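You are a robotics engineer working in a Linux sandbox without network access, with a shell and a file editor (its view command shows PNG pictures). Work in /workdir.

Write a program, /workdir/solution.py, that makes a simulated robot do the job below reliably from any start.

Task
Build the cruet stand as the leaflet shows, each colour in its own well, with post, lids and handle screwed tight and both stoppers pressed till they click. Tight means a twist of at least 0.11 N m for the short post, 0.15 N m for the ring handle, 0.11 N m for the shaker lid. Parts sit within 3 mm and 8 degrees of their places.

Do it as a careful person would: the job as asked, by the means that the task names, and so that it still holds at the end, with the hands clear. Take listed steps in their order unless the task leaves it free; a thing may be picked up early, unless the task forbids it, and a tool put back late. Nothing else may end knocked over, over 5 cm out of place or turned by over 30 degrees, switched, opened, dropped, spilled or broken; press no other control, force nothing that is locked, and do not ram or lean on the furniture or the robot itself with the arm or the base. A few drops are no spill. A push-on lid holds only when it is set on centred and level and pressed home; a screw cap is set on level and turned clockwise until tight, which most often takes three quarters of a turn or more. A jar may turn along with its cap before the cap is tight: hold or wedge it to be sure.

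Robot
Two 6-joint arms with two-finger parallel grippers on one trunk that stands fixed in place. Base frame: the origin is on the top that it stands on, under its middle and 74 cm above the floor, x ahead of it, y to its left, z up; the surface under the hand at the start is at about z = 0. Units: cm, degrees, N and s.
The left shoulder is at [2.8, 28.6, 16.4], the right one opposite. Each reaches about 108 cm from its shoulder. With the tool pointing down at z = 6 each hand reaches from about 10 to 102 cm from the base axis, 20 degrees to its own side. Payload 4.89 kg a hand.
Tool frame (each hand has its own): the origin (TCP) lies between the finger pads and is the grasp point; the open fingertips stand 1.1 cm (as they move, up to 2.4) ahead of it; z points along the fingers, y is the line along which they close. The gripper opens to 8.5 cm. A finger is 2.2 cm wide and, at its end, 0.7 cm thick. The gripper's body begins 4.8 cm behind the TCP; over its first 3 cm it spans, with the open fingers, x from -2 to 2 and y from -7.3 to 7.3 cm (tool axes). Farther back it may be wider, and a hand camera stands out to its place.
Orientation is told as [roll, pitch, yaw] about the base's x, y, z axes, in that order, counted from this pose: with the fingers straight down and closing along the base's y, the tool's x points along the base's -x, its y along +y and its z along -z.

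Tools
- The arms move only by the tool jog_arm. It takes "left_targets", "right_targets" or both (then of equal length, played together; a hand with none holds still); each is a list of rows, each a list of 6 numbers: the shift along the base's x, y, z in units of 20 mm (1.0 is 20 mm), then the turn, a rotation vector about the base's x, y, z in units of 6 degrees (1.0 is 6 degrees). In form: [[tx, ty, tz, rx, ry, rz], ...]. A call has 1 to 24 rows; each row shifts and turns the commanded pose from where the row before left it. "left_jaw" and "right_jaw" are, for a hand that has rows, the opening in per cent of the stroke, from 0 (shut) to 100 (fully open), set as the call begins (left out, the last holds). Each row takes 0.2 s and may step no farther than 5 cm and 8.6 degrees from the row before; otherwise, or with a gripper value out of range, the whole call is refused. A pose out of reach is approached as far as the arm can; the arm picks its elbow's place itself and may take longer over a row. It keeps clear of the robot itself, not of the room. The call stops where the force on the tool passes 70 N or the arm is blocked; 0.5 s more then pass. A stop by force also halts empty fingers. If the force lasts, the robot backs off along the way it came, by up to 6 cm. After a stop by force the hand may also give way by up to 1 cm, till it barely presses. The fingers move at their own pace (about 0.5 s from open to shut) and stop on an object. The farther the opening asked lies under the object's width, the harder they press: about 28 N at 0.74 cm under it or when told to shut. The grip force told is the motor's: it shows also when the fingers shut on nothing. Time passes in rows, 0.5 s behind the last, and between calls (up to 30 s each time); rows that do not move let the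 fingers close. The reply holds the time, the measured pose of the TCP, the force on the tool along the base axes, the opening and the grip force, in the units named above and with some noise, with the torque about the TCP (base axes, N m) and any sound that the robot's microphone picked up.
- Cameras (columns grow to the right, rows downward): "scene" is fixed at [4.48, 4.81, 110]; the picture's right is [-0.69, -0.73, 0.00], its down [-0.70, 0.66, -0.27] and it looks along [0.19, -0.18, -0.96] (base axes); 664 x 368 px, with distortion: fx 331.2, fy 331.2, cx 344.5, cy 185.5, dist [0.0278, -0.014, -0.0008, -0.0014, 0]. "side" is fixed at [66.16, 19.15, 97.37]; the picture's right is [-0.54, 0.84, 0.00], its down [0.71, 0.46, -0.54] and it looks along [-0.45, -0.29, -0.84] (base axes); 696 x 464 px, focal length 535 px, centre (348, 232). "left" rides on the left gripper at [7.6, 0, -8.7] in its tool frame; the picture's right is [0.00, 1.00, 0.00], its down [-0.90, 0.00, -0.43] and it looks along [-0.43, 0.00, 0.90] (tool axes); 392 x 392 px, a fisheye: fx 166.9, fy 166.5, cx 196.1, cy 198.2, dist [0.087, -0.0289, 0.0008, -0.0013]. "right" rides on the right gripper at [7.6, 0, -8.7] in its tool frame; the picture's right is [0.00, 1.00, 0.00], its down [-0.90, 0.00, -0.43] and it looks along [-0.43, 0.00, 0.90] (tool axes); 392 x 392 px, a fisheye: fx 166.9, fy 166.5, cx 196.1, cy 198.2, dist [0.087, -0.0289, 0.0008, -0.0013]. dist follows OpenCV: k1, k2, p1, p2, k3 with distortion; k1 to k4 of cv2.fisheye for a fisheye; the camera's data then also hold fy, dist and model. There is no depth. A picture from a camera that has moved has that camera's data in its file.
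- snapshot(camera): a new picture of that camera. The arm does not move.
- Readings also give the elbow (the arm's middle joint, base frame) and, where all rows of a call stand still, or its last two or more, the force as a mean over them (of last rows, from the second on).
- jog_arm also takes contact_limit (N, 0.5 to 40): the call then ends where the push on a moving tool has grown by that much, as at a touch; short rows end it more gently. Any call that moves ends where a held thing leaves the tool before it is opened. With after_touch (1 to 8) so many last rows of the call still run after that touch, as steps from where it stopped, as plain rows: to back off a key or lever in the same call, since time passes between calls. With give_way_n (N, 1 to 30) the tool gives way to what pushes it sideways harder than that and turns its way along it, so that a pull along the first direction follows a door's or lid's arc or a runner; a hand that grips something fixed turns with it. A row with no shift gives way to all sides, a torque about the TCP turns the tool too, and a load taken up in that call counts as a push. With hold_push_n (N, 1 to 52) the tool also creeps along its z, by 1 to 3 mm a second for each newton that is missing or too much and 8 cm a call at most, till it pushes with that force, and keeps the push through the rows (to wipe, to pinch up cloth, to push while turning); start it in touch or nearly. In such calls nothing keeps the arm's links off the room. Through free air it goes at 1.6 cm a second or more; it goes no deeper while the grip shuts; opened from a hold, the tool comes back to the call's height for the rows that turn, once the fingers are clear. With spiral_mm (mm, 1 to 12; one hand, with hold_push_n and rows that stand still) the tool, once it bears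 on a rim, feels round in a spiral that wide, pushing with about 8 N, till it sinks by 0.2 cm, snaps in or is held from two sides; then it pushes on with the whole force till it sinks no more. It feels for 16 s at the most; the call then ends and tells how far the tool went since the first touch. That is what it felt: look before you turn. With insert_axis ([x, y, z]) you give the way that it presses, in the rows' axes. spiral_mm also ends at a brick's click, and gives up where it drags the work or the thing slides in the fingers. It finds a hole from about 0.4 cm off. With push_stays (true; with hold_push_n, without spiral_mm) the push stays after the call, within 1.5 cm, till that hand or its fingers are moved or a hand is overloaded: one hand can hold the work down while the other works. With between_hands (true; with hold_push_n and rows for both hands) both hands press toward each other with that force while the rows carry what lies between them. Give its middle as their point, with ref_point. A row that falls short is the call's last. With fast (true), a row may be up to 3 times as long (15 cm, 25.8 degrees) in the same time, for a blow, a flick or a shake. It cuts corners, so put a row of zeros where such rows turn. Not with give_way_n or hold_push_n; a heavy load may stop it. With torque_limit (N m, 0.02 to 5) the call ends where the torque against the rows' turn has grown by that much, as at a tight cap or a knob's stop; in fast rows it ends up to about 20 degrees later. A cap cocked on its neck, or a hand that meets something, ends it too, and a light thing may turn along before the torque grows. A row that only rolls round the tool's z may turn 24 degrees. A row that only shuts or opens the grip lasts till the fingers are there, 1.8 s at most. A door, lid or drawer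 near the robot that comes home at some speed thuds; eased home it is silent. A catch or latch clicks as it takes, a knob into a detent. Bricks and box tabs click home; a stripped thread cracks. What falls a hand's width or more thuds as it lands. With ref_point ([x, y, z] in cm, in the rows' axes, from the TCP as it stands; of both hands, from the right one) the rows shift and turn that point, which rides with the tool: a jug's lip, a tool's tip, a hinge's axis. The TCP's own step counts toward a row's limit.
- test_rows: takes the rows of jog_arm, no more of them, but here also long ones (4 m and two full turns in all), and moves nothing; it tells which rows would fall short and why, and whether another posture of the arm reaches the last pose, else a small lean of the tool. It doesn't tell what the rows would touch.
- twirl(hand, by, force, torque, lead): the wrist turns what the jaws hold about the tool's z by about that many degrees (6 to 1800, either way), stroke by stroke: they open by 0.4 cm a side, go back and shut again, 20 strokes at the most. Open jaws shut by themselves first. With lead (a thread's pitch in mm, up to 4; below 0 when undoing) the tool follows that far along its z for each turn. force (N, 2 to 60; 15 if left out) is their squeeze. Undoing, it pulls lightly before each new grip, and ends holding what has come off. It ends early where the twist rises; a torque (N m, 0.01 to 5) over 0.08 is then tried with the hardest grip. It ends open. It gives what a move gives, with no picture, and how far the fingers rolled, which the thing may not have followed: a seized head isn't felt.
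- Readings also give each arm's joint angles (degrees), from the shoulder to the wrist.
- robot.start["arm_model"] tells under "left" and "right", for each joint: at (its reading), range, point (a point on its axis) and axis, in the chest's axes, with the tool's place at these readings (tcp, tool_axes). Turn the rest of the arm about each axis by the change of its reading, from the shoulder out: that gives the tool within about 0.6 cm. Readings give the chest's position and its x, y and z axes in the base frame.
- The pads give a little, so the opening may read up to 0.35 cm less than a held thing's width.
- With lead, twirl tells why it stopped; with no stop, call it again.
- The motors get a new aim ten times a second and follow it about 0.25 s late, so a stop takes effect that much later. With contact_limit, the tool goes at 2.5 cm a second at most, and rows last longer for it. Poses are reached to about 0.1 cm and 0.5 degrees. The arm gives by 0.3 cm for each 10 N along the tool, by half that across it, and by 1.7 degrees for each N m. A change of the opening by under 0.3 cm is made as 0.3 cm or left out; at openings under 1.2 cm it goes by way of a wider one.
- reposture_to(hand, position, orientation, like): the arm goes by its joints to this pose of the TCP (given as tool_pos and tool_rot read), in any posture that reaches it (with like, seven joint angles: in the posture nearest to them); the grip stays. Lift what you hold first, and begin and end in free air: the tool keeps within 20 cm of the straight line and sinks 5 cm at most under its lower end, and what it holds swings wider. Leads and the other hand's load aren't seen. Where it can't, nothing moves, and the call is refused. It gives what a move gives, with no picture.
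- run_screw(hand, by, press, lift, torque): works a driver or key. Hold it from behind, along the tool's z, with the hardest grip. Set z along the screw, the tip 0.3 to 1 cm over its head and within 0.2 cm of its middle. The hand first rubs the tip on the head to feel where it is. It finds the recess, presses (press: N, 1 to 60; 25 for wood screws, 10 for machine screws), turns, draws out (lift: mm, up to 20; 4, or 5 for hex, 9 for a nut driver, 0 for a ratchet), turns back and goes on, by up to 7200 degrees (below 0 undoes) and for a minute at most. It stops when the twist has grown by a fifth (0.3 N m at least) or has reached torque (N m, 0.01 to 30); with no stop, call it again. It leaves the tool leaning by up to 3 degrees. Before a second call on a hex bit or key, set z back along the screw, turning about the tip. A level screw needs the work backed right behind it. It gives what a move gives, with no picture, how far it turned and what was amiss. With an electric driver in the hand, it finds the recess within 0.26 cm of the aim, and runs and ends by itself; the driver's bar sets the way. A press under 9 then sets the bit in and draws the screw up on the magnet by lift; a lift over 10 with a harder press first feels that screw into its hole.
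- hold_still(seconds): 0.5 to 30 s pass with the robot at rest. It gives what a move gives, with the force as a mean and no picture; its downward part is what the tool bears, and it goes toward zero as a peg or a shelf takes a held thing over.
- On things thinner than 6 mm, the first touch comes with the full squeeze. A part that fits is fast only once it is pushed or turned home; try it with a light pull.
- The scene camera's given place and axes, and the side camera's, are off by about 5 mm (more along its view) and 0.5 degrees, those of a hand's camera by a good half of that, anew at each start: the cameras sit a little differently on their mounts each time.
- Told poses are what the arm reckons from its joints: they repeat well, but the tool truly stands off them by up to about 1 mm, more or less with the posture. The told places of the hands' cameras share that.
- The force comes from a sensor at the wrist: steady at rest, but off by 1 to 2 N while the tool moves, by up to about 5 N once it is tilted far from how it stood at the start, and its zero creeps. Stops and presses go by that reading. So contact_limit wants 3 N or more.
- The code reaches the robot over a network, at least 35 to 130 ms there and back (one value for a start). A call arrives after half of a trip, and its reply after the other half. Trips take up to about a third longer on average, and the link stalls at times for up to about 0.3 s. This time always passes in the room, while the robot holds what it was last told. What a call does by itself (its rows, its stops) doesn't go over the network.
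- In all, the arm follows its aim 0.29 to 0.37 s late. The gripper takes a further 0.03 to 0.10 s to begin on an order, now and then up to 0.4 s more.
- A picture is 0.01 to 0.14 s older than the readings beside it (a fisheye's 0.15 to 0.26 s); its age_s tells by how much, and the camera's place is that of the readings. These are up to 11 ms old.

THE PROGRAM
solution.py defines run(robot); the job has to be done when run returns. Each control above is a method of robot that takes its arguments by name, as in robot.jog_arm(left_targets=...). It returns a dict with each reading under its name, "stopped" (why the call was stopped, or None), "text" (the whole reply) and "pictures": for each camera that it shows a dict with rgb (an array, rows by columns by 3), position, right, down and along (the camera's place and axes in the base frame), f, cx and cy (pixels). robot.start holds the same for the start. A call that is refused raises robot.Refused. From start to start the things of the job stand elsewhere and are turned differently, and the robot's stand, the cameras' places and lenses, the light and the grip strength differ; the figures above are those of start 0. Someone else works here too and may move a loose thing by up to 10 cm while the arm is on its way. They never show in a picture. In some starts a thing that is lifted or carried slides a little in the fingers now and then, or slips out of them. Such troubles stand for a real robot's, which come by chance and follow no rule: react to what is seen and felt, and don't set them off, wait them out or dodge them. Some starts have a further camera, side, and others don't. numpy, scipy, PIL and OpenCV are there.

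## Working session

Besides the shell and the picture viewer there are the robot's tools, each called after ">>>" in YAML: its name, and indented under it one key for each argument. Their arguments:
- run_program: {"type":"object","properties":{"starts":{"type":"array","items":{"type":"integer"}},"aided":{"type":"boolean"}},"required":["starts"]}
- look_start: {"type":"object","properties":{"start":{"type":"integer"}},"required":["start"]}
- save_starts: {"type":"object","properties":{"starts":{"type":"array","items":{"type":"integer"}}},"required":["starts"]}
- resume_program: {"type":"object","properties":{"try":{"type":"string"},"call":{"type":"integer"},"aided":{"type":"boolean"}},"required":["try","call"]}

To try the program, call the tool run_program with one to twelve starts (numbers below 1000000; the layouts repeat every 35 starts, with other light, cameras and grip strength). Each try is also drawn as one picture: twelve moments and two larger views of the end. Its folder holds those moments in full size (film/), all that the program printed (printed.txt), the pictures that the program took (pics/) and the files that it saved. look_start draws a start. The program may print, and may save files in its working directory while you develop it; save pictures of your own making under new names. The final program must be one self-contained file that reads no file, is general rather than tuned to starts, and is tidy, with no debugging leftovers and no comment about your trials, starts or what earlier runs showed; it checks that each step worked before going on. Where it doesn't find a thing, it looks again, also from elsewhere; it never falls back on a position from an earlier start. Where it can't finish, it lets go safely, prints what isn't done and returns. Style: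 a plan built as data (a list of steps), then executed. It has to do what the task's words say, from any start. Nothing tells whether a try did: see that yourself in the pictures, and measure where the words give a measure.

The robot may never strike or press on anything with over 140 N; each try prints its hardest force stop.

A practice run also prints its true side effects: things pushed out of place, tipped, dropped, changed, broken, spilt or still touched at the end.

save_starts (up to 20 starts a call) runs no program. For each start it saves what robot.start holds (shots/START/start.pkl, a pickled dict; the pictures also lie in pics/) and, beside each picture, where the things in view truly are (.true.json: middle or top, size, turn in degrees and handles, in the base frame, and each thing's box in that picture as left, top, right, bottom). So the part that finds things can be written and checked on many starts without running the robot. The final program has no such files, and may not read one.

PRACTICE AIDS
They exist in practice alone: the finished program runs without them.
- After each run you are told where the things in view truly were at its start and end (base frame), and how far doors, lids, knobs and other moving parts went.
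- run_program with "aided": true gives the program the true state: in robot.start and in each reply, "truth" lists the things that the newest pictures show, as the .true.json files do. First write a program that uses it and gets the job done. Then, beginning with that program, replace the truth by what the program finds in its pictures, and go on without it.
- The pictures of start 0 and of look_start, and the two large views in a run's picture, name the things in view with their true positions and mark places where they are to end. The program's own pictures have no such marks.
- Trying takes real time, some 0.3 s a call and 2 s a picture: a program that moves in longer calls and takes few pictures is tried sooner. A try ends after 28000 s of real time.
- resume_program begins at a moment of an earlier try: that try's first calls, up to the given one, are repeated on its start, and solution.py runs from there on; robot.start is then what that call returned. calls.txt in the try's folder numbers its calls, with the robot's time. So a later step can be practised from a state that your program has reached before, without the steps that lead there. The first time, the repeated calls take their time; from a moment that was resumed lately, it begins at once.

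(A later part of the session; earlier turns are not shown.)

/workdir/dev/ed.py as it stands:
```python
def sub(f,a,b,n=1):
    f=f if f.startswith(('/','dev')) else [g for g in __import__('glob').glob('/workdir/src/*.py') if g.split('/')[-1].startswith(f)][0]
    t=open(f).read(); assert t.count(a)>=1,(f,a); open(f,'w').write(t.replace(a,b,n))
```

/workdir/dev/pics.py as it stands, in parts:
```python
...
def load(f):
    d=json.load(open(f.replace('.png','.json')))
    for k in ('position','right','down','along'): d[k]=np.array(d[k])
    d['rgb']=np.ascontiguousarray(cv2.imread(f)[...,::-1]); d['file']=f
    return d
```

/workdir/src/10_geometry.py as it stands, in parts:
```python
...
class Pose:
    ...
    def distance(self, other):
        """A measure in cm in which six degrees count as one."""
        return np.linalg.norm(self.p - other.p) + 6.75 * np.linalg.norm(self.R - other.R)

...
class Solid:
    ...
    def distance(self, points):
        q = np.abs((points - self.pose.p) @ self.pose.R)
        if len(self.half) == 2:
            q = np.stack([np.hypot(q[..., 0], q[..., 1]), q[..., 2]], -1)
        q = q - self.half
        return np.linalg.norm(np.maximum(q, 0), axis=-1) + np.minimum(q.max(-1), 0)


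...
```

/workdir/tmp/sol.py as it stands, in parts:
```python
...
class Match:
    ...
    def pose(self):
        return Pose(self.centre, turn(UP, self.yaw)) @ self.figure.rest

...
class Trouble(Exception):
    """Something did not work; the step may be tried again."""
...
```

```bash
cd /workdir && cat src/85_fitting.py src/90_plan.py dev/harness.py dev/build.sh
```

```text
# ----------------------------------------------------------------------------- fitting the parts

AROUND = np.concatenate([[[0, 0, 0]], circle(0, 0, 0.13, 0, 60), circle(0, 0, 0.26, 0, 36), circle(0, 0, 0.4, 0, 30)])


@dataclass
class Seat:
    """Heights of a part's lower end: on the rim if it misses, set on, and home. Of a thread also its pitch,
    the twist that counts as tight, and the turn and the opening of the fingers for one stroke."""
    rim: float
    rest: float
    home: float
    pitch: float = 0.0
    twist: float = 0.0
    stroke: int = 0
    opening: float = 0.0


POST_SEAT = Seat(3.2, 2.33, FOOT_TOP, 0.125, 0.11, 120, 2.8)
PLATE_ON_POST = Seat(STUD_TOP, PLATE_SEAT, PLATE_SEAT)
HOLE = Seat(PLATE_TOP, 3.2, 3.2)
WELL = Seat(FOOT_TOP, WELL_FLOOR, WELL_FLOOR)
LID_SEAT = Seat(8.2, 7.65, 7.2, 0.3, 0.11, 120, 4.3)
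NECK = Seat(13.0, 11.85, 11.7)
HANDLE_SEAT = Seat(STUD_TOP, 6.72, 6.4, 0.09, 0.15, 180, 5.8)


class Builder(Handler):
    """The actions of the plan."""

    def spot(self, well, frame=None):
        """Where a well, or else the middle of the stand, is; as the plate has it, once that is on."""
        frame = frame or (self.cell.plate if self.cell.plate.fitted else self.cell.foot)
        return frame.pose([*WELLS.get(well, (0, 0))[:2], 0])

    def bring(self, part, well, seat):
        """Fetches the part and holds it over its place on the stand. Returns the arm and the part's aim."""
        def places():
            yaws = [0.0] if part.kind is PLATE else YAWS
            return [Pose(at_height(self.spot(well), seat.home), self.cell.foot.pose.R @ turn(UP, yaw)) for yaw in yaws]

        arm = self.fetch(part, places(), seat.stroke)
        if part.kind is PLATE:
            self.look_past_plate(arm)
        place = self.carry(arm, places(), seat.stroke)
        if part.kind is PLATE:
            self.eyes.measure_plate(arm)
        else:
            self.eyes.measure_stand(arm)
        return arm, Pose(at_height(self.spot(well), seat.home), place.R)

    def look_past_plate(self, arm):
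        """Measures the foot from beside it, since the plate in the hand hides what is right below."""
        R = arm.tool_for(self.cell.foot.pose).R
        arm.rise()
        for yaw in (0, 30, -30, 60, -60, 90, -90, 135, -135, 180):
            axes = turn(UP, yaw) @ R
            beside = arm.lifted(Pose(self.cell.foot.pose.p - axes[:, 0] * 19, axes), self.cell.cruise + 3, arm.width)
            if arm.rate([[beside]], arm.width, cruising=True)[0][0] > 0 and arm.travel(beside):
                return self.eyes.measure_stand(arm, ignore=0.25)
        raise Trouble('no view of the foot past the plate')

    def feel_in(self, arm, aim, seat):
        """Lowers the load past the rim of its seat, trying round the aim while it meets that rim."""
        def over(offset, height):
            return arm.tool_for(Pose(at_height(aim.p + offset, height), aim.R))

        if arm.load_pose.p[2] > seat.rim + 1.6:
            arm.descend(over(0, seat.rim + 1.2))
        for offset in AROUND:
            arm.settle(over(offset, seat.rim + 0.35))
            arm.touch(seat.rim + 0.65 - seat.rest)
            if arm.load_pose.p[2] < 0.45 * seat.rim + 0.55 * seat.rest:
                return
            arm.shift(UP * (seat.rim + 0.35 - arm.load_pose.p[2]))
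        raise Trouble(f'the {arm.load.name} does not go in')

    def leave(self, arm, wider=1.0):
        """Lets go of the load as a new piece of the stand."""
        arm.load.fitted = True
        self.cell.cruise = max(self.cell.cruise, min(arm.load_pose.p[2] + arm.load.kind.height, 15.2) + 1.5)
        self.let_go(arm, wider)

    # -- threads

    def twist(self, arm):
        """The torque about the tool's axis that opposes a clockwise turn."""
        return -arm.torque @ arm.pose.R[:, 2]

    def screw(self, arm, part, seat, strokes):
        """Turns the gripped part clockwise, stroke by stroke. Yields while turning; the caller ends it."""
        start, turns = arm.aim, (seat.rest - seat.home) / seat.pitch
        for k in range(strokes):
            if k:
                arm.grip(seat.opening)
                arm.roll(-seat.stroke)
                arm.go(start.shifted(-UP * seat.pitch * min(k * seat.stroke / 360, turns)))
                arm.grip(0)
            arm.shift(-UP * 0.15, rest=1)
            while (left := seat.stroke - wrap(start.yaw - arm.aim.yaw - 90) - 90) > 1.5:
                yield left, k * seat.stroke + seat.stroke - left
            arm.shift(UP * 0.15)

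    def screw_tight(self, arm, part, seat, creep):
        """Screws the part down till the twist rises, then creeps on till it is well over the twist asked."""
        idle, readings, seated = self.twist(arm), [], False
        needed = 360 * (seat.rest - seat.home) / seat.pitch
        for left, turned in self.screw(arm, part, seat, int(1.3 * needed / seat.stroke) + 4):
            if not seated:
                seated = arm.roll(left, 8, seat.pitch * left / 360, torque_limit=0.8 * seat.twist)
                continue
            arm.roll(creep, creep / 2)
            readings.append(self.twist(arm) - idle)
            best = max(np.median(readings[k:k + 3]) for k in range(len(readings) - 2)) if len(readings) > 2 else 0
            if best > 1.7 * seat.twist or (best > 1.25 * seat.twist and len(readings) > 24):
                return best
            if len(readings) > 40:
                readings, seated = [], False
        raise Trouble(f'the {part.name} does not get tight')

    def screw_on(self, part, seat, creep):
        arm, aim = self.bring(part, None, seat)
        self.feel_in(arm, aim, seat)
        part.pose, arm.load = arm.load_pose, None
        self.screw_tight(arm, part, seat, creep)
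        arm.load, arm.hold = part, arm.pose.inverse() @ Pose(at_height(arm.pose.p, seat.home), (arm.pose @ arm.hold).R)
        self.leave(arm, 1.3)
        arm.rise(8 * (part.kind is HANDLE))

    def press_on(self, arm, top, opening, force):
        """Sets the fingertips on top of what was just let go, and presses. Returns the height of that top."""
        arm.go(Pose(at_height(arm.aim.p, top + fingertip(0) + 0.8), arm.aim.R), 1.5)
        arm.grip(opening)
        idle = arm.force[2]
        if not arm.touch(1.8):
            raise Trouble('the fingertips met nothing')
        met, self.cell.heard = arm.pose.p[2] - fingertip(opening), ''
        for _ in range(12):
            if arm.force[2] - idle > force - 2 or 'heard: snap' in self.cell.heard:
                break
            arm.shift(-UP * min(0.03 * (force - arm.force[2] + idle), 0.3), pace=0.15)
        return met

    # -- the steps

    def look_round(self):
        self.eyes.survey()

    def free_shoulders(self):
        """Moves a cruet away that stands where a shoulder would sweep over it."""
        for cruet in (self.things['vinegar'], self.things['oil']):
            if cruet.pose is not None and cruet.upright and self.cell.from_shoulders(cruet.pose.p) < 24.5:
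                self.move_aside(cruet)

    def screw_post(self, post):
        self.screw_on(post, POST_SEAT, 5)

    def lay_plate(self, plate):
        arm, aim = self.bring(plate, None, PLATE_ON_POST)
        self.feel_in(arm, Pose(aim.p, self.cell.foot.pose.R), PLATE_ON_POST)
        self.leave(arm)
        plate.pose = self.cell.foot.pose.shifted(UP * PLATE_SEAT)
        arm.rise()

    def stand_in_well(self, vessel):
        arm, aim = self.bring(vessel, vessel.name, WELL)
        self.feel_in(arm, aim, HOLE)
        self.feel_in(arm, Pose(self.spot(vessel.name, self.cell.foot), aim.R), WELL)
        self.leave(arm)
        arm.rise()

    def screw_lid(self, lid, shaker):
        """Runs the lid down in the fingers, then tightens it under the fingertips, whose push keeps the shaker from turning."""
        seat = LID_SEAT
        arm, aim = self.bring(lid, shaker.name, seat)
        self.feel_in(arm, aim, seat)
        start, lid.pose, arm.load = arm.aim, Pose(aim.p), None
        for left, _ in self.screw(arm, lid, seat, 5):
            if arm.roll(left, 12, seat.pitch * left / 360, torque_limit=0.15):
                break
        arm.grip(seat.opening)
        lid.fitted = True
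        for _ in range(6):
            arm.go(start.shifted(UP * 2.6))
            idle, readings = self.twist(arm), []
            top = self.press_on(arm, seat.rest + LID.height, 1.4, 45)
            while len(readings) < seat.stroke / 6 and not (len(readings) > 5 and np.median(readings[-6:]) > 1.3 * seat.twist):
                arm.roll(6, 3)
                readings.append(self.twist(arm) - idle)
            print(top, np.round(readings, 2))
            arm.shift(UP * 3, pace=0.6)
            if np.median(readings[-6:]) > 1.3 * seat.twist:
                return arm.rise()
        raise Trouble(f'the {lid.name} does not get tight')

    def press_stopper(self, stopper, cruet):
        arm, aim = self.bring(stopper, cruet.name, NECK)
        self.feel_in(arm, aim, NECK)
        self.leave(arm)
        self.press_on(arm, NECK.rest + STOPPER.height, 0, 42)
        arm.shift(UP * 4, pace=0.8)
        if 'heard: snap' not in self.cell.heard:
            raise Trouble(f'the {stopper.name} did not click')

    def screw_handle(self, handle):
        self.screw_on(handle, HANDLE_SEAT, 2)

    def withdraw(self):
        for arm in self.cell.arms:
            arm.rise()
            arm.park(self.cell.parkings(arm)[0])

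    def recover(self):
        """Gets the hands clear and empty, and finds what has gone missing."""
        for arm in self.cell.arms:
            if not arm.load and arm.force[2] > 8:
                arm.shift(UP * 0.03 * arm.force[2])
            if not arm.load and arm.width > 0.3:
                arm.grip(min(arm.width + 0.8, STROKE))
            arm.rise(3)
        self.eyes.search()
        for arm in self.cell.arms:
            if arm.load:
                self.put_down(arm, self.resting_poses(arm.load, arm.load.kind is not HANDLE))
# ----------------------------------------------------------------------------- the job

@dataclass
class Step:
    aim: str
    action: object
    parts: tuple = ()


PLAN = [
    Step('find the parts', Builder.look_round),
    Step('make room for the shoulders', Builder.free_shoulders),
    Step('screw the post onto the foot', Builder.screw_post, ('post',)),
    Step('lay the guard plate on the post', Builder.lay_plate, ('plate',)),
    Step('stand the cup in its well', Builder.stand_in_well, ('cup',)),
    Step('stand the pepper shaker in its well', Builder.stand_in_well, ('pepper',)),
    Step('stand the salt shaker in its well', Builder.stand_in_well, ('salt',)),
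    Step('screw a lid onto the pepper shaker', Builder.screw_lid, ('lid 1', 'pepper')),
    Step('screw a lid onto the salt shaker', Builder.screw_lid, ('lid 2', 'salt')),
    Step('stand the vinegar cruet in its well', Builder.stand_in_well, ('vinegar',)),
    Step('stand the oil cruet in its well', Builder.stand_in_well, ('oil',)),
    Step('press a stopper into the vinegar cruet', Builder.press_stopper, ('stopper 1', 'vinegar')),
    Step('press a stopper into the oil cruet', Builder.press_stopper, ('stopper 2', 'oil')),
    Step('screw the ring handle onto the post', Builder.screw_handle, ('handle',)),
    Step('take the hands away', Builder.withdraw),
]
ATTEMPTS = 6


def carry_out(builder, step):
    """True once the step has worked."""
    parts = [builder.things[name] for name in step.parts]
    for attempt in range(ATTEMPTS):
        try:
            if attempt or any(part.pose is None for part in parts):
                builder.recover()
            if any(part.pose is None for part in parts):
                raise Trouble('a part is nowhere in sight')
            step.action(builder, *parts)
            return True
        except Trouble as trouble:
            print(f'{step.aim}: {trouble}')
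    return False


def run(robot):
    builder = Builder(robot)
    for number, step in enumerate(PLAN):
        if not carry_out(builder, step):
            print('Not done:', '; '.join(rest.aim for rest in PLAN[number:]))
            return
    print('The cruet stand is built.')
# ---- dev harness
import os,json,pickle,time,sys
exec(open('/workdir/dev/aid.py').read().split('def take_truth')[0])
np.set_printoptions(precision=2,suppress=True,linewidth=170)
CFG=json.load(open('/workdir/tmp/cfg.json'))
class Proxy:
    def __init__(s,robot,n=0): s.r=robot; s.n=n; s.start=robot.start; s.Refused=robot.Refused; s.truth={}; s.clock=0; s.f=open('trace.txt','w',buffering=1); s.last=None; s.B=None; s.e=None
    def __getattr__(s,name):
        f=getattr(s.r,name)
        def call(**kw):
            s.n+=1; r=f(**kw); s.clock=r.get('clock',s.clock)
            if name=='snapshot': s.last=r.get('truth'); s.on_snap(r,kw)
            if name=='jog_arm':
                h='left' if 'left_targets' in kw else 'right'
                ex=[l[:70] for l in r['text'].split('\n') if not l.startswith(('left','right','chest','clock'))]
                st=[]; fr=sys._getframe(2)
                while fr and len(st)<6 and fr.f_code.co_name!='carry_out': st.append(fr.f_code.co_name); fr=fr.f_back
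                s.f.write(f"{s.n} {s.clock:.0f} {'<'.join(st[1:])} {h[0]} {r[h+'_tool_pos']} {r[h+'_tool_rot']} w{r[h+'_width']} F{r[h+'_wrist_force']} T{r[h+'_wrist_torque']} {ex or ''}\n")
                B=s.B; arm=B and B.cell.arms[h=='right']
                if arm and arm.load and CFG.get('watch') and 'truth' in r:
                    s.n+=1; s.last=s.r.snapshot(camera=h)['truth']; arm.read(r); e=true_of(s,arm.load,arm.load_pose,True)
                    if s.e is None or s.e[0] is not arm.hold: s.e=(arm.hold,e)
                    elif e is None or s.e[1] is None or np.abs(e-s.e[1])[:3].max()>.3 or abs(e[3]-s.e[1][3])>2.5:
                        if e is not None or s.e[1] is not None: print('   SLIDE',s.n,'t%.0f'%s.clock,arm.load.name,st[1:4],'z%.1f'%arm.pose.p[2],'w',arm.width,s.e[1],'->',e)
                        s.e=(arm.hold,e)
                for l in ex:
                    if 'heard' in l and 'snap' not in l: print('   ',s.n,l)
            return r
        return call
    def on_snap(s,r,kw):
        fr=sys._getframe(3); s.f.write(f"{s.n} snap {kw['camera']} {fr.f_code.co_name}\n")
def true_of(P,th,pose,raw=False):
    n=th.name.split()[0]; L=[t for t in (P.last or []) if TRUE_NAMES.get(t['name'])==n]
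    if not L or pose is None: return None
    c=pose(UP*th.kind.height/2); t=min(L,key=lambda t:np.linalg.norm(c-t['centre']))
    if raw: return np.r_[np.array(t['centre'])-c,t['tilt']-np.degrees(np.arccos(np.clip(pose.R[2,2],-1,1)))].round(1)
    return f"{th.name} err{c-np.array(t['centre'])} tilt{t['tilt']} dyaw{wrap(pose.yaw-t['yaw']):.0f}"
def pk(p): return None if p is None else (p.p,p.R)
def up(p): return None if p is None else Pose(*p)
def dump(B):
    c=B.cell
    return dict(things={n:{k:(pk(v) if k=='pose' else v) for k,v in vars(t).items() if k not in('kind','name')} for n,t in B.things.items()},outline=c.outline,wall=c.wall,cruise=c.cruise,
        mounts=[pk(B.eyes.mounts[a]) for a in c.arms],cal=[a in B.eyes.calibrated for a in c.arms],model=c.robot.start['arm_model'])
def restore(B,D):
    c=B.cell; c.outline,c.wall,c.cruise=D['outline'],D['wall'],D['cruise']
    for n,d in D['things'].items():
        for k,v in d.items(): setattr(B.things[n],k,up(v) if k=='pose' else v)
    for a,m,k in zip(c.arms,D['mounts'],D['cal']):
        B.eyes.mounts[a]=up(m)
        if k: B.eyes.calibrated.add(a)
def hook(cls,name,after):
    f=getattr(cls,name)
    def g(s,*a,**k):
        r=f(s,*a,**k); after(s,r,*a,**k); return r
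    setattr(cls,name,g)
_carry_out,_run=carry_out,run
def run(robot):
    global Builder,carry_out,PLAN
    first=0; D=None; P=Proxy(robot)
    if 'arm_model' not in robot.start or robot.start['clock']>0:
        t,first=CFG['resume']; D=pickle.load(open(f'/workdir/runs/{t}/state{first}.pkl','rb')); P.n=D['n']; robot.start['arm_model']=D['model']
    def log(*a): P.f.write('# '+' '.join(map(str,a))+'\n')
    def shot(s,v,arm,*a,**k):
        if P.last:
            for e in s.cell.arms:
                if e.load: log('inhand',true_of(P,e.load,e.load_pose))
    hook(Eyes,'shoot',shot)
    hook(Arm,'rest',lambda a,r: np.linalg.norm(a.aim.p-a.pose.p)>.13 and log('AIMOFF',a.aim.p-a.pose.p))
    hook(Eyes,'check',lambda s,r,arm,place,part=None,view=None: part and log('check',r,true_of(P,part,part.pose)))
    hook(Eyes,'match_again',lambda s,m,views,th,*a: log('  match',th.name,'q%.2f s%.2f'%(m.quality,m.seen),(m.pose.p-th.pose.p)[:2]) if m.quality<.45 or np.linalg.norm(m.pose.p-th.pose.p)>.5 else 0)
    hook(Rim,'fit',lambda s,r,views,masks,pose,**k: log('rim',len(views),r[0].p-pose.p,'dyaw %.1f close %d'%(wrap(r[0].yaw-pose.yaw),r[2])))
    hook(Eyes,'measure_stand',lambda s,r,arm,**k: log('stand',true_of(P,s.cell.foot,s.cell.foot.pose),true_of(P,s.cell.plate,s.cell.plate.pose)))
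    hook(Builder,'screw_tight',lambda s,r,*a: print('    twist',r))
    init=Builder.__init__
    def binit(s,r):
        init(s,r); P.B=s
        if D: restore(s,D)
    Builder.__init__=binit
    full=PLAN; PLAN=full[first:CFG.get('stop',99)]; marks=[]
    def carry_out(b,step):
        k=full.index(step); d=dump(b); d['n']=P.n; pickle.dump(d,open(f'state{k}.pkl','wb')); log('STEP',k,step.aim); marks.append(f'{k}:{P.n}')
        return _carry_out(b,step)
    t0=time.time()
    try: _run(P)
    finally: print('calls',*marks,'end',P.n,'robot %d s real %d s'%(P.clock,time.time()-t0))
#!/bin/bash
# build.sh [extra files]: concatenates src/ (and dev extras) into solution.py and tmp/sol.py
cd /workdir
python3 - "$@" <<'P'
import glob,sys
parts=[open(f).read().strip('\n') for f in sorted(glob.glob('src/*.py'))+sys.argv[1:]]
t='\n\n\n'.join(parts)+'\n'
open('solution.py','w').write(t); open('tmp/sol.py','w').write(t)
P
```

```bash
cd /workdir && ls runs | tail -8; cat tmp/cfg.json; cat runs/034_start0/printed.txt | head -30; grep -n "left the" runs/034_start0/trace.txt | head -3 | cut -c1-300; cat dev/aid.py | head -30; cat dev/last.sh dev/ed.py dev/mont.py
```

```text
030_start39
030_start43
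030_start45
030_start66
031_start0
032_start0
033_start0
034_start0
{"watch":1,"resume":["032_start0",7]}
8.877441860465117 [0.06 0.09 0.17 0.16 0.13 0.12 0.19]
screw a lid onto the pepper shaker: the right arm stopped: stopped in row 5 (right hand): the held thing left the tool; the commanded pose is now the measured one
screw a lid onto the pepper shaker: no longer in its place: lid 1
screw a lid onto the pepper shaker: no longer in its place: lid 1
screw a lid onto the pepper shaker: no longer in its place: lid 1
screw a lid onto the pepper shaker: no longer in its place: lid 1
screw a lid onto the pepper shaker: no longer in its place: lid 1
Not done: screw a lid onto the pepper shaker; screw a lid onto the salt shaker; stand the vinegar cruet in its well; stand the oil cruet in its well; press a stopper into the vinegar cruet; press a stopper into the oil cruet; screw the ring handle onto the post; take the hands away
calls 7:565 end 777 robot 897 s real 130 s
105:669 785 go<shift<screw_lid r [28.46, -11.05, 12.35] [0.3, 0.3, 65.1] w1.48 F[-0.4, 0.3, -0.2] T[-0.04, -0.07, 0.01] ['stopped in row 5 (right hand): the held thing left the tool; the comma']
TRUE_NAMES={'cruet stand foot':'foot','guard plate':'plate','oil cruet':'oil','vinegar cruet':'vinegar','salt shaker':'salt','pepper shaker':'pepper','toothpick cup':'cup','short post':'post','ring handle':'handle','shaker lid':'lid','cruet stopper':'stopper','leaflet':'leaflet','parts block':'block'}
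def true_pose(t):
    n=TRUE_NAMES[t['name']]; c=np.array(t['centre']); h=t['size'][2]/2
    if n=='leaflet':
        return Pose(at_height(c-heading(t['yaw']+90)*9.65,0),turn(UP,t['yaw']+90))
    if t['tilt']>45:
        y={'stopper':t['yaw']+180,'handle':t['yaw']-90}.get(n,t['yaw']); k=KINDS.get(n) or KINDS[n+' 1']
        return on_side(at_height(c-heading(y)*h,k.axis_height),y)
    return Pose(c-UP*h,turn(UP,t['yaw']))
def take_truth(cell,truth,first=False):
    for t in truth:
        n=TRUE_NAMES.get(t['name'])
        if n is None: continue
        P=true_pose(t)
        if n in('lid','stopper'):
            L=[cell.things[n+' 1'],cell.things[n+' 2']]
            def d(x):
                a=[a for a in cell.arms if a.load is x]
                p=a[0].load_pose if a else x.pose
                return 3.0 if p is None else np.linalg.norm(p(UP*t['size'][2]/2)-t['centre'])
            th=min(L,key=d)
        else: th=cell.things[n]
        th.true=t
        if any(a.load is th for a in cell.arms): continue
        if t['tilt']>45 and th.pose is not None and not th.upright:
            h=t['size'][2]/2; P=Pose(at_height(np.array(t['centre'])-th.pose.R[:,2]*h,th.pose.p[2]),th.pose.R)
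        th.pose=P
def layout_truth(seen):
    import sys; sys.path.insert(0,'/workdir/dev')
    from truth import truth
#!/bin/bash
# montage of the last run's pictures: last.sh cols scale [tail count]
d=$(ls -d /workdir/runs/* | tail -1); cd $d/pics
python3 /workdir/dev/mont.py /workdir/tmp/m.png $1 $2 $(ls *.png | grep -v '^000' | grep -E "${4:-png}" | tail -${3:-100})
def sub(f,a,b,n=1):
    f=f if f.startswith(('/','dev')) else [g for g in __import__('glob').glob('/workdir/src/*.py') if g.split('/')[-1].startswith(f)][0]
    t=open(f).read(); assert t.count(a)>=1,(f,a); open(f,'w').write(t.replace(a,b,n))
import sys,cv2,numpy as np
def montage(ims,cols,scale=1,labels=None):
    ims=[cv2.resize(i,None,fx=scale,fy=scale,interpolation=cv2.INTER_CUBIC if scale>1 else cv2.INTER_AREA) for i in ims]
    h=max(i.shape[0] for i in ims); w=max(i.shape[1] for i in ims)
    rows=(len(ims)+cols-1)//cols
    M=np.zeros((rows*h,cols*w,3),np.uint8)
    for k,i in enumerate(ims):
        r,c=divmod(k,cols)
        if i.ndim==2: i=cv2.cvtColor(i,cv2.COLOR_GRAY2BGR)
        M[r*h:r*h+i.shape[0],c*w:c*w+i.shape[1]]=i
        if labels: cv2.putText(M,str(labels[k]),(c*w+3,r*h+14),0,0.5,(0,0,255),1)
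    return M
if __name__=='__main__':
    out,cols,scale=sys.argv[1],int(sys.argv[2]),float(sys.argv[3])
    fs=sys.argv[4:]
    cv2.imwrite(out,montage([cv2.imread(f) for f in fs],cols,scale,[f[-28:] for f in fs]))
```

```bash
cd /workdir && python3 - <<'P'
import sys; sys.path.insert(0,'dev')
from ed import sub
sub('50','''        for first in range(0, len(poses), 24):
            way = [self.aim] + poses[first:first + 24]
''','''        while poses:
            way, poses = [self.aim] + poses[:24], poses[24:]
''')
sub('50','''            if self.load and self.width < self.load.kind.width / 2:
''','''            parted = 'left the tool' in why
            if self.load and (parted or self.width < self.load.kind.width / 2):
''')
sub('50','''            if why:
                raise Trouble(f'the {self.side} arm stopped: {why}')
''','''            if parted:
                poses = way[min(1 + np.argmin([self.pose.distance(x) for x in way]), len(way) - 1):] + poses
            elif why:
                raise Trouble(f'the {self.side} arm stopped: {why}')
''')
P
dev/build.sh dev/harness.py; echo '{"watch":1,"resume":["032_start0",7]}' > tmp/cfg.json
```

```text
(no output)
```

>>> resume_program:
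  try: "032_start0"
  call: 565
  aided: true

```text
start 0: the program ran to its end; ended at 1017 s after 404 calls; force stops 0; side effects: cruet lid is still touched; picture: runs/035_start0/film.png
truly, at the start (base frame, cm): cruet stand foot middle [32.1, -7.8, 1.6], turned -88.0 degrees; guard plate middle [33.3, -38.1, 0.9], turned 91.0 degrees; oil cruet middle [26.3, -52.3, 5.9], turned -41.0 degrees; vinegar cruet middle [18.0, 11.3, 5.9], turned -11.0 degrees; salt shaker middle [43.6, -21.8, 3.5], turned 21.0 degrees; pepper shaker middle [49.0, 5.9, 3.5], turned -46.0 degrees; toothpick cup middle [11.5, -24.4, 3.1], turned -57.0 degrees; short post middle [19.1, -9.9, 0.9], turned -156.0 degrees; ring handle middle [34.3, 7.9, 0.6], turned 60.0 degrees; shaker lid middle [42.2, -6.1, 0.9], turned 79.0 degrees; shaker lid middle [42.7, 1.4, 0.9], turned -152.0 degrees; cruet stopper middle [47.8, -6.2, 1.3], turned -176.0 degrees; cruet stopper middle [18.7, 2.6, 1.3], turned 33.0 degrees; leaflet middle [64.4, -3.1, 13.3], turned -87.0 degrees; parts block middle [43.0, 18.5, 1.2], turned -90.0 degrees
truly, at the end (base frame, cm): cruet stand foot middle [32.1, -7.7, 1.6], turned -88.0 degrees; guard plate middle [32.2, -7.7, 5.5], turned -90.0 degrees; oil cruet middle [29.9, 22.1, 5.9], turned -41.0 degrees; vinegar cruet middle [18.0, 11.3, 5.9], turned -11.0 degrees; salt shaker middle [46.1, -20.0, 3.5], turned -129.0 degrees; pepper shaker middle [28.6, -10.9, 4.7], turned 131.0 degrees; toothpick cup middle [36.2, -7.6, 4.3], turned -86.0 degrees; short post middle [32.1, -7.7, 4.7], turned 90.0 degrees; ring handle middle [34.3, 7.9, 0.6], turned 60.0 degrees; shaker lid middle [28.6, -10.9, 8.1], turned 166.0 degrees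; shaker lid middle [46.1, -20.0, 7.3], turned 146.0 degrees; cruet stopper middle [47.8, -6.2, 1.3], turned -176.0 degrees; cruet stopper middle [18.7, 2.6, 1.3], turned 33.0 degrees; leaflet middle [64.4, -3.1, 13.3], turned -87.0 degrees; parts block middle [43.0, 18.5, 1.2], turned -90.0 degrees
8.897441860465117 [0.07 0.07 0.09 0.08 0.11 0.12 0.23 0.13 0.12 0.15 0.13 0.12 0.09 0.09 0.22 0.14 0.12 0.13 0.01 0.13]
8.877441860465117 [0.15 0.12 0.15 0.17 0.17 0.2 ]
   SLIDE 857 t934 lid 2 ['go', 'shift', 'feel_in'] z11.0 w 3.25 [ 0.  -0.  -0.3  0.9] -> [-0.   0.  -0.4  3.9]
   SLIDE 867 t939 lid 2 ['go', 'shift', 'touch'] z11.2 w 3.25 [-0.   0.  -0.4  3.9] -> [ 0.1  0.  -0.3  1.3]
screw a lid onto the salt shaker: the lid 2 does not go in
screw a lid onto the salt shaker: the right hand met something on its way down
screw a lid onto the salt shaker: the right hand met something on its way down
screw a lid onto the salt shaker: the right hand met something on its way down
screw a lid onto the salt shaker: the right hand met something on its way down
screw a lid onto the salt shaker: the right hand met something on its way down
Not done: screw a lid onto the salt shaker; stand the vinegar cruet in its well; stand the oil cruet in its well; press a stopper into the vinegar cruet; press a stopper into the oil cruet; screw the ring handle onto the post; take the hands away
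calls 7:565 8:702 end 969 robot 1017 s real 271 s
```

```bash
cd /workdir && grep -n "STEP 8" -A60 runs/035_start0/trace.txt | cut -c1-210 | sed -n 1,75p
```

```text
140:# STEP 8 screw a lid onto the salt shaker
141-704 833 follow<travel<reach<take_from_above<fetch r [42.65, 1.49, 15.64] [-0.1, 0.0, -29.8] w4.56 F[-0.6, 0.0, 0.2] T[-0.02, -0.11, 0.03] 
142-705 834 rest<g<shoot<g<check r [42.65, 1.48, 15.64] [-0.1, 0.0, -29.8] w4.56 F[-0.8, 0.0, 0.1] T[-0.01, -0.14, 0.02] 
143-706 snap right g
144-#   match stopper 1 q0.95 s0.41 [-0.69  0.05]
145-# check True lid 2 err[ 0.02 -0.02 -0.05] tilt0 dyaw152
146-707 839 go<descend<reach<take_from_above<fetch r [42.81, 1.29, 5.53] [-0.1, 0.0, -29.8] w4.56 F[-0.8, 0.5, -0.4] T[-0.07, -0.12, 0.02] 
147-708 840 rest<g<shoot<g<check r [42.81, 1.29, 5.54] [-0.1, 0.0, -29.8] w4.56 F[-0.7, 0.6, -0.1] T[-0.08, -0.12, 0.02] 
148-# AIMOFF [-0.09  0.09  0.06]
149-709 snap right g
150-# check True lid 2 err[-0.05  0.05 -0.05] tilt0 dyaw152
151-710 842 go<descend<reach<take_from_above<fetch r [42.75, 1.4, 5.23] [-0.1, 0.0, -29.8] w4.56 F[-0.5, 0.7, 0.0] T[-0.1, -0.08, 0.03] 
152-711 844 go<descend<reach<take_from_above<fetch r [42.74, 1.4, 2.57] [-0.1, 0.0, -29.8] w4.56 F[-0.3, -0.1, -0.1] T[0.01, -0.07, 0.02] 
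153-712 845 grip<take_from_above<fetch<bring<screw_lid r [42.74, 1.41, 2.56] [-0.1, 0.0, -29.8] w3.25 F[-0.3, 0.0, -0.3] T[0.01, -0.06, 0.01] 
154-713 846 grip<take_from_above<fetch<bring<screw_lid r [42.74, 1.41, 2.55] [-0.1, 0.0, -29.8] w4.28 F[-0.3, 0.0, -0.2] T[0.01, -0.07, 0.01] 
155-714 848 roll<take_from_above<fetch<bring<screw_lid r [42.73, 1.41, 2.53] [0.1, 0.0, 60.3] w4.28 F[-0.4, 0.1, -0.1] T[-0.02, -0.06, 0.02] 
156-715 849 grip<close_on<take_from_above<fetch<bring r [42.72, 1.41, 2.57] [0.1, 0.0, 60.2] w3.25 F[-0.1, 0.2, 0.3] T[-0.02, -0.04, 0.03] 
157-716 850 go<rise<carry<bring<screw_lid r [42.66, 1.41, 17.01] [0.1, 0.0, 60.2] w3.25 F[-0.4, 0.5, -0.9] T[-0.07, -0.09, 0.01] 
158-719 853 follow<travel<carry<bring<screw_lid r [28.28, -4.75, 16.96] [0.0, 0.0, 106.9] w3.25 F[-0.1, 1.1, -1.0] T[-0.16, -0.04, 0.02] 
159-721 854 rest<g<shoot<g<measure_stand r [28.29, -4.75, 16.96] [0.0, 0.0, 106.8] w3.25 F[0.0, 0.9, -1.0] T[-0.12, -0.02, 0.02] 
160-723 snap right g
161-# inhand lid 2 err[-0.01 -0.05  0.38] tilt1 dyaw153
162-# rim 1 [0.07 0.16 0.  ] dyaw 0.4 close 95
163-# stand foot err[-0.1   0.13  0.  ] tilt0 dyaw0 plate err[-0.1   0.03 -0.  ] tilt0 dyaw0
164-724 857 go<descend<feel_in<screw_lid r [28.4, -4.61, 11.91] [0.0, 0.0, 106.8] w3.25 F[0.0, 0.4, 0.2] T[-0.07, -0.01, 0.02] 
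165-726 859 go<settle<feel_in<screw_lid r [28.4, -4.62, 11.03] [0.0, 0.0, 106.8] w3.25 F[0.0, 0.5, 0.0] T[-0.06, -0.01, 0.01] 
166-728 860 go<shift<touch<feel_in<screw_lid r [28.39, -4.65, 10.81] [0.0, 0.0, 106.8] w3.25 F[0.0, -0.1, -1.1] T[-0.03, 0.05, 0.0] ['stopped in row 3 (right hand): the force on the tool changed by as muc']
167-730 861 go<shift<feel_in<screw_lid r [28.4, -4.61, 11.09] [0.0, 0.0, 106.8] w3.25 F[-0.2, 0.2, -1.3] T[-0.03, -0.02, 0.02] 
168-732 862 go<settle<feel_in<screw_lid r [28.5, -4.6, 11.17] [0.1, -0.1, 106.8] w3.25 F[-0.7, 0.3, -1.0] T[-0.07, 0.09, 0.02] 
169-734 863 go<shift<touch<feel_in<screw_lid r [28.47, -4.6, 11.14] [0.1, 0.0, 106.8] w3.25 F[-0.4, 0.2, -0.9] T[-0.06, 0.08, 0.01] ['stopped in row 3 (right hand): the force on the tool changed by as muc']
170-736 864 go<shift<feel_in<screw_lid r [28.47, -4.6, 11.14] [0.1, 0.0, 106.8] w3.25 F[-0.5, 0.1, -1.0] T[-0.06, 0.06, 0.01] 
171-738 865 go<settle<feel_in<screw_lid r [28.45, -4.5, 11.17] [0.1, 0.1, 106.8] w3.25 F[-0.9, -1.6, 0.3] T[-0.06, 0.03, 0.01] 
172-740 866 go<shift<touch<feel_in<screw_lid r [28.42, -4.51, 11.15] [0.1, 0.0, 106.8] w3.25 F[-0.6, 0.0, 0.1] T[-0.04, 0.01, 0.01] ['stopped in row 3 (right hand): the force on the tool changed by as muc']
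173-742 867 go<shift<feel_in<screw_lid r [28.42, -4.51, 11.14] [0.1, 0.0, 106.8] w3.25 F[-0.6, 0.0, -0.4] T[-0.03, 0.01, 0.01] 
174-744 868 go<settle<feel_in<screw_lid r [28.27, -4.52, 11.19] [0.0, 0.0, 106.8] w3.25 F[-0.1, 0.2, -1.2] T[-0.05, -0.02, 0.04] 
175-746 870 go<shift<touch<feel_in<screw_lid r [28.31, -4.49, 10.54] [0.0, 0.0, 106.8] w3.25 F[-0.2, -0.2, 0.1] T[-0.05, -0.02, 0.0] ['stopped in row 5 (right hand): the force on the tool changed by as muc']
176-748 871 go<shift<feel_in<screw_lid r [28.32, -4.48, 11.09] [0.0, 0.0, 106.8] w3.25 F[-0.1, 0.4, -1.3] T[-0.12, -0.06, 0.03] 
177-750 872 go<settle<feel_in<screw_lid r [28.23, -4.57, 11.04] [0.0, 0.0, 106.8] w3.25 F[-0.2, -0.1, -1.0] T[0.02, -0.03, 0.03] 
178-752 874 go<shift<touch<feel_in<screw_lid r [28.22, -4.56, 10.54] [0.0, 0.0, 106.8] w3.25 F[-0.2, 0.1, -0.4] T[-0.05, -0.03, 0.02] ['stopped in row 5 (right hand): the force on the tool changed by as muc']
179-754 875 go<shift<feel_in<screw_lid r [28.23, -4.55, 11.02] [0.0, 0.0, 106.8] w3.25 F[0.0, 0.2, -1.2] T[-0.02, -0.03, 0.02] 
180-756 876 go<settle<feel_in<screw_lid r [28.32, -4.66, 11.01] [0.0, 0.0, 106.8] w3.25 F[-0.3, 0.6, -1.3] T[-0.09, -0.05, 0.05] 
181-758 878 go<shift<touch<feel_in<screw_lid r [28.31, -4.68, 10.56] [0.0, 0.0, 106.8] w3.25 F[0.0, 0.4, -0.4] T[-0.05, -0.03, 0.03] ['stopped in row 5 (right hand): the force on the tool changed by as muc']
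182-760 878 go<shift<feel_in<screw_lid r [28.3, -4.66, 11.05] [0.0, 0.0, 106.8] w3.25 F[-0.5, 0.5, -1.9] T[-0.08, -0.06, 0.01] 
183-762 880 go<settle<feel_in<screw_lid r [28.43, -4.66, 11.01] [0.1, -0.1, 106.8] w3.25 F[-1.3, 0.2, -2.0] T[0.01, -0.01, 0.02] 
184-764 881 go<shift<touch<feel_in<screw_lid r [28.42, -4.68, 10.55] [0.0, 0.0, 106.8] w3.25 F[-0.8, 0.2, -0.3] T[-0.07, -0.11, 0.03] ['stopped in row 5 (right hand): the force on the tool changed by as muc']
185-766 882 go<shift<feel_in<screw_lid r [28.43, -4.67, 11.02] [0.0, 0.0, 106.8] w3.25 F[-0.2, 0.4, -1.2] T[-0.05, -0.04, 0.02] 
186-768 883 go<settle<feel_in<screw_lid r [28.59, -4.6, 11.11] [0.3, -0.1, 106.8] w3.25 F[-1.8, -0.2, -0.3] T[-0.08, 0.19, 0.04] 
187-770 884 go<shift<touch<feel_in<screw_lid r [28.57, -4.6, 11.12] [0.1, -0.1, 106.8] w3.25 F[-0.8, 0.0, 0.1] T[-0.04, 0.05, 0.02] ['stopped in row 2 (right hand): the force on the tool changed by as muc']
188-772 885 go<shift<feel_in<screw_lid r [28.56, -4.6, 11.11] [0.1, -0.1, 106.8] w3.25 F[-0.5, 0.0, -0.2] T[-0.04, 0.06, 0.02] 
189-774 886 go<settle<feel_in<screw_lid r [28.54, -4.47, 11.13] [0.1, 0.1, 106.8] w3.25 F[-0.7, -1.2, -0.5] T[-0.14, 0.07, 0.0] 
190-776 888 go<shift<touch<feel_in<screw_lid r [28.53, -4.46, 11.13] [0.1, 0.0, 106.8] w3.25 F[-1.3, -0.4, -0.4] T[-0.04, -0.02, 0.01] ['stopped in row 2 (right hand): the force on the tool changed by as muc']
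191-778 888 go<shift<feel_in<screw_lid r [28.53, -4.46, 11.13] [0.1, 0.0, 106.8] w3.25 F[-1.2, -0.2, -0.5] T[-0.04, -0.02, 0.02] 
192-780 890 go<settle<feel_in<screw_lid r [28.47, -4.4, 11.13] [0.0, 0.1, 106.8] w3.25 F[-0.1, -0.5, -0.7] T[-0.06, -0.02, 0.01] 
193-782 891 go<shift<touch<feel_in<screw_lid r [28.46, -4.41, 11.08] [0.1, 0.0, 106.8] w3.25 F[-1.1, 0.3, -1.9] T[-0.13, -0.1, 0.04] ['stopped in row 3 (right hand): the force on the tool changed by as muc']
194-784 892 go<shift<feel_in<screw_lid r [28.46, -4.42, 11.08] [0.0, 0.0, 106.8] w3.25 F[-0.9, 0.3, -1.7] T[-0.1, -0.08, 0.03] 
195-786 893 go<settle<feel_in<screw_lid r [28.27, -4.36, 11.14] [-0.1, 0.1, 106.8] w3.25 F[0.8, -1.1, -1.0] T[0.01, -0.12, 0.01] 
196-788 894 go<shift<touch<feel_in<screw_lid r [28.31, -4.41, 11.08] [0.0, 0.0, 106.8] w3.25 F[0.9, -0.1, -1.8] T[-0.1, 0.04, 0.01] ['stopped in row 3 (right hand): the force on the tool changed by as muc']
197-790 895 go<shift<feel_in<screw_lid r [28.31, -4.41, 11.08] [0.0, 0.0, 106.8] w3.25 F[0.8, 0.1, -1.7] T[-0.11, 0.04, 0.0] 
198-792 896 go<settle<feel_in<screw_lid r [28.24, -4.45, 11.17] [0.0, 0.0, 106.8] w3.25 F[0.6, 0.7, -1.6] T[-0.13, 0.06, 0.03] 
199-794 898 go<shift<touch<feel_in<screw_lid r [28.19, -4.49, 10.57] [-0.1, 0.1, 106.8] w3.25 F[0.6, -0.6, -0.4] T[-0.02, -0.19, 0.02] ['stopped in row 5 (right hand): the force on the tool changed by as muc']
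200-796 899 go<shift<feel_in<screw_lid r [28.22, -4.46, 11.06] [-0.1, 0.0, 106.8] w3.25 F[1.0, 0.1, -1.2] T[-0.03, -0.1, 0.01] 
```

View /workdir/runs/035_start0/film.png

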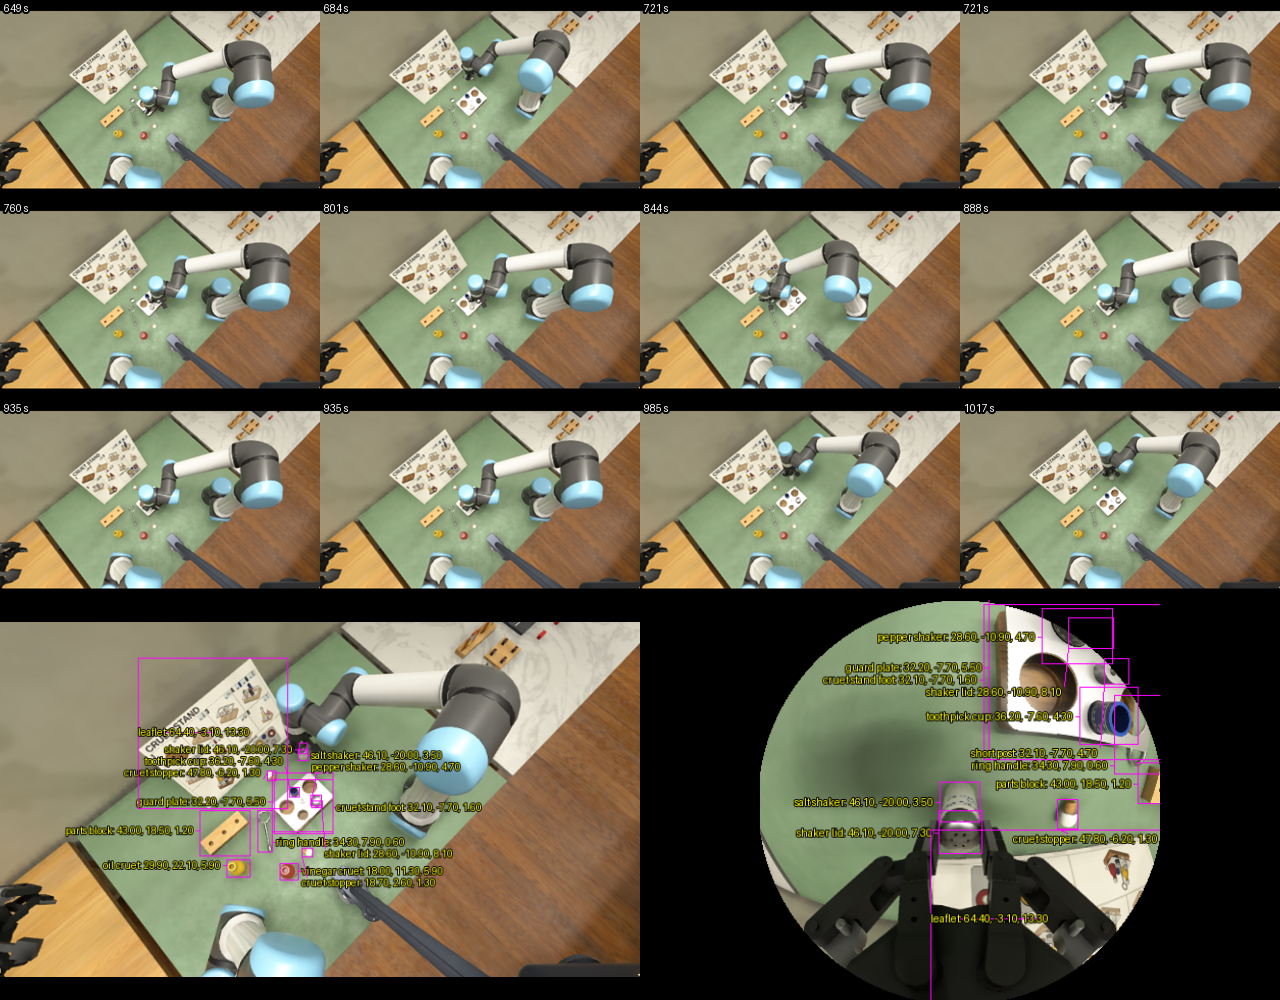

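```bash
cd /workdir && grep -l spiral dev/* runs/*/solution.py runs/*/printed.txt runs/*/calls.txt 2>/dev/null; ls runs/035_start0; grep -h -i "spiral\|felt\|sank" runs/*/printed.txt | head -20 | cut -c1-400; grep -n "inhand" runs/03[2-5]_start0/trace.txt | cut -c1-120
```

```text
runs/007_start0/solution.py
runs/007_start0/printed.txt
calls.txt
film
film.png
pics
printed.txt
solution.py
state7.pkl
state8.pkl
trace.txt
spiral 112.6 [31.98, -7.58, 4.91] [0.1, 0.0, -0.8] F [-0.8, -0.3, 6.8] T [-0.02, -0.11, 0.02] w 1.76 28.1 q7 35.5 the right tool went since the first touch: [-0.09, 0.27, -0.27]
runs/032_start0/trace.txt:99:# inhand oil err[ 0.02 -0.05 -0.09] tilt0 dyaw42
runs/032_start0/trace.txt:133:# inhand post err[ 0.03 -0.02  0.03] tilt0 dyaw-87
runs/032_start0/trace.txt:165:# inhand post err[ 0.03 -0.07  0.02] tilt0 dyaw-88
runs/032_start0/trace.txt:274:# inhand plate err[ 0.06 -0.11 -0.04] tilt0 dyaw0
runs/032_start0/trace.txt:285:# inhand plate err[ 0.05 -0.08 -0.01] tilt1 dyaw1
runs/032_start0/trace.txt:350:# inhand cup err[ 0.   -0.21  0.01] tilt0 dyaw59
runs/032_start0/trace.txt:384:# inhand cup err[ 0.02  0.01 -0.05] tilt1 dyaw58
runs/032_start0/trace.txt:423:# inhand pepper err[-0.    0.02 -0.03] tilt1 dyaw47
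runs/032_start0/trace.txt:468:# inhand salt err[ 0.04  0.03 -0.04] tilt0 dyaw-21
runs/034_start0/trace.txt:19:# inhand lid 1 err[-0.03 -0.07 -0.09] tilt1 dyaw-78
runs/034_start0/trace.txt:47:# inhand lid 1 err[ 0.    0.02 -0.07] tilt0 dyaw-78
runs/035_start0/trace.txt:19:# inhand lid 1 err[ 0.01  0.04 -0.01] tilt0 dyaw-78
runs/035_start0/trace.txt:48:# inhand lid 1 err[-0.01  0.01 -0.07] tilt0 dyaw-78
runs/035_start0/trace.txt:161:# inhand lid 2 err[-0.01 -0.05  0.38] tilt1 dyaw153
runs/035_start0/trace.txt:259:# inhand lid 2 err[-0.06 -0.04  0.31] tilt2 dyaw154
runs/035_start0/trace.txt:269:# inhand lid 2 err[-0.02 -0.03  0.24] tilt0 dyaw154
runs/035_start0/trace.txt:278:# inhand lid 2 err[-0.03  0.    0.32] tilt0 dyaw154
runs/035_start0/trace.txt:287:# inhand lid 2 err[-0.02  0.04  0.25] tilt1 dyaw154
runs/035_start0/trace.txt:296:# inhand lid 2 err[-0.02  0.02  0.24] tilt1 dyaw154
```

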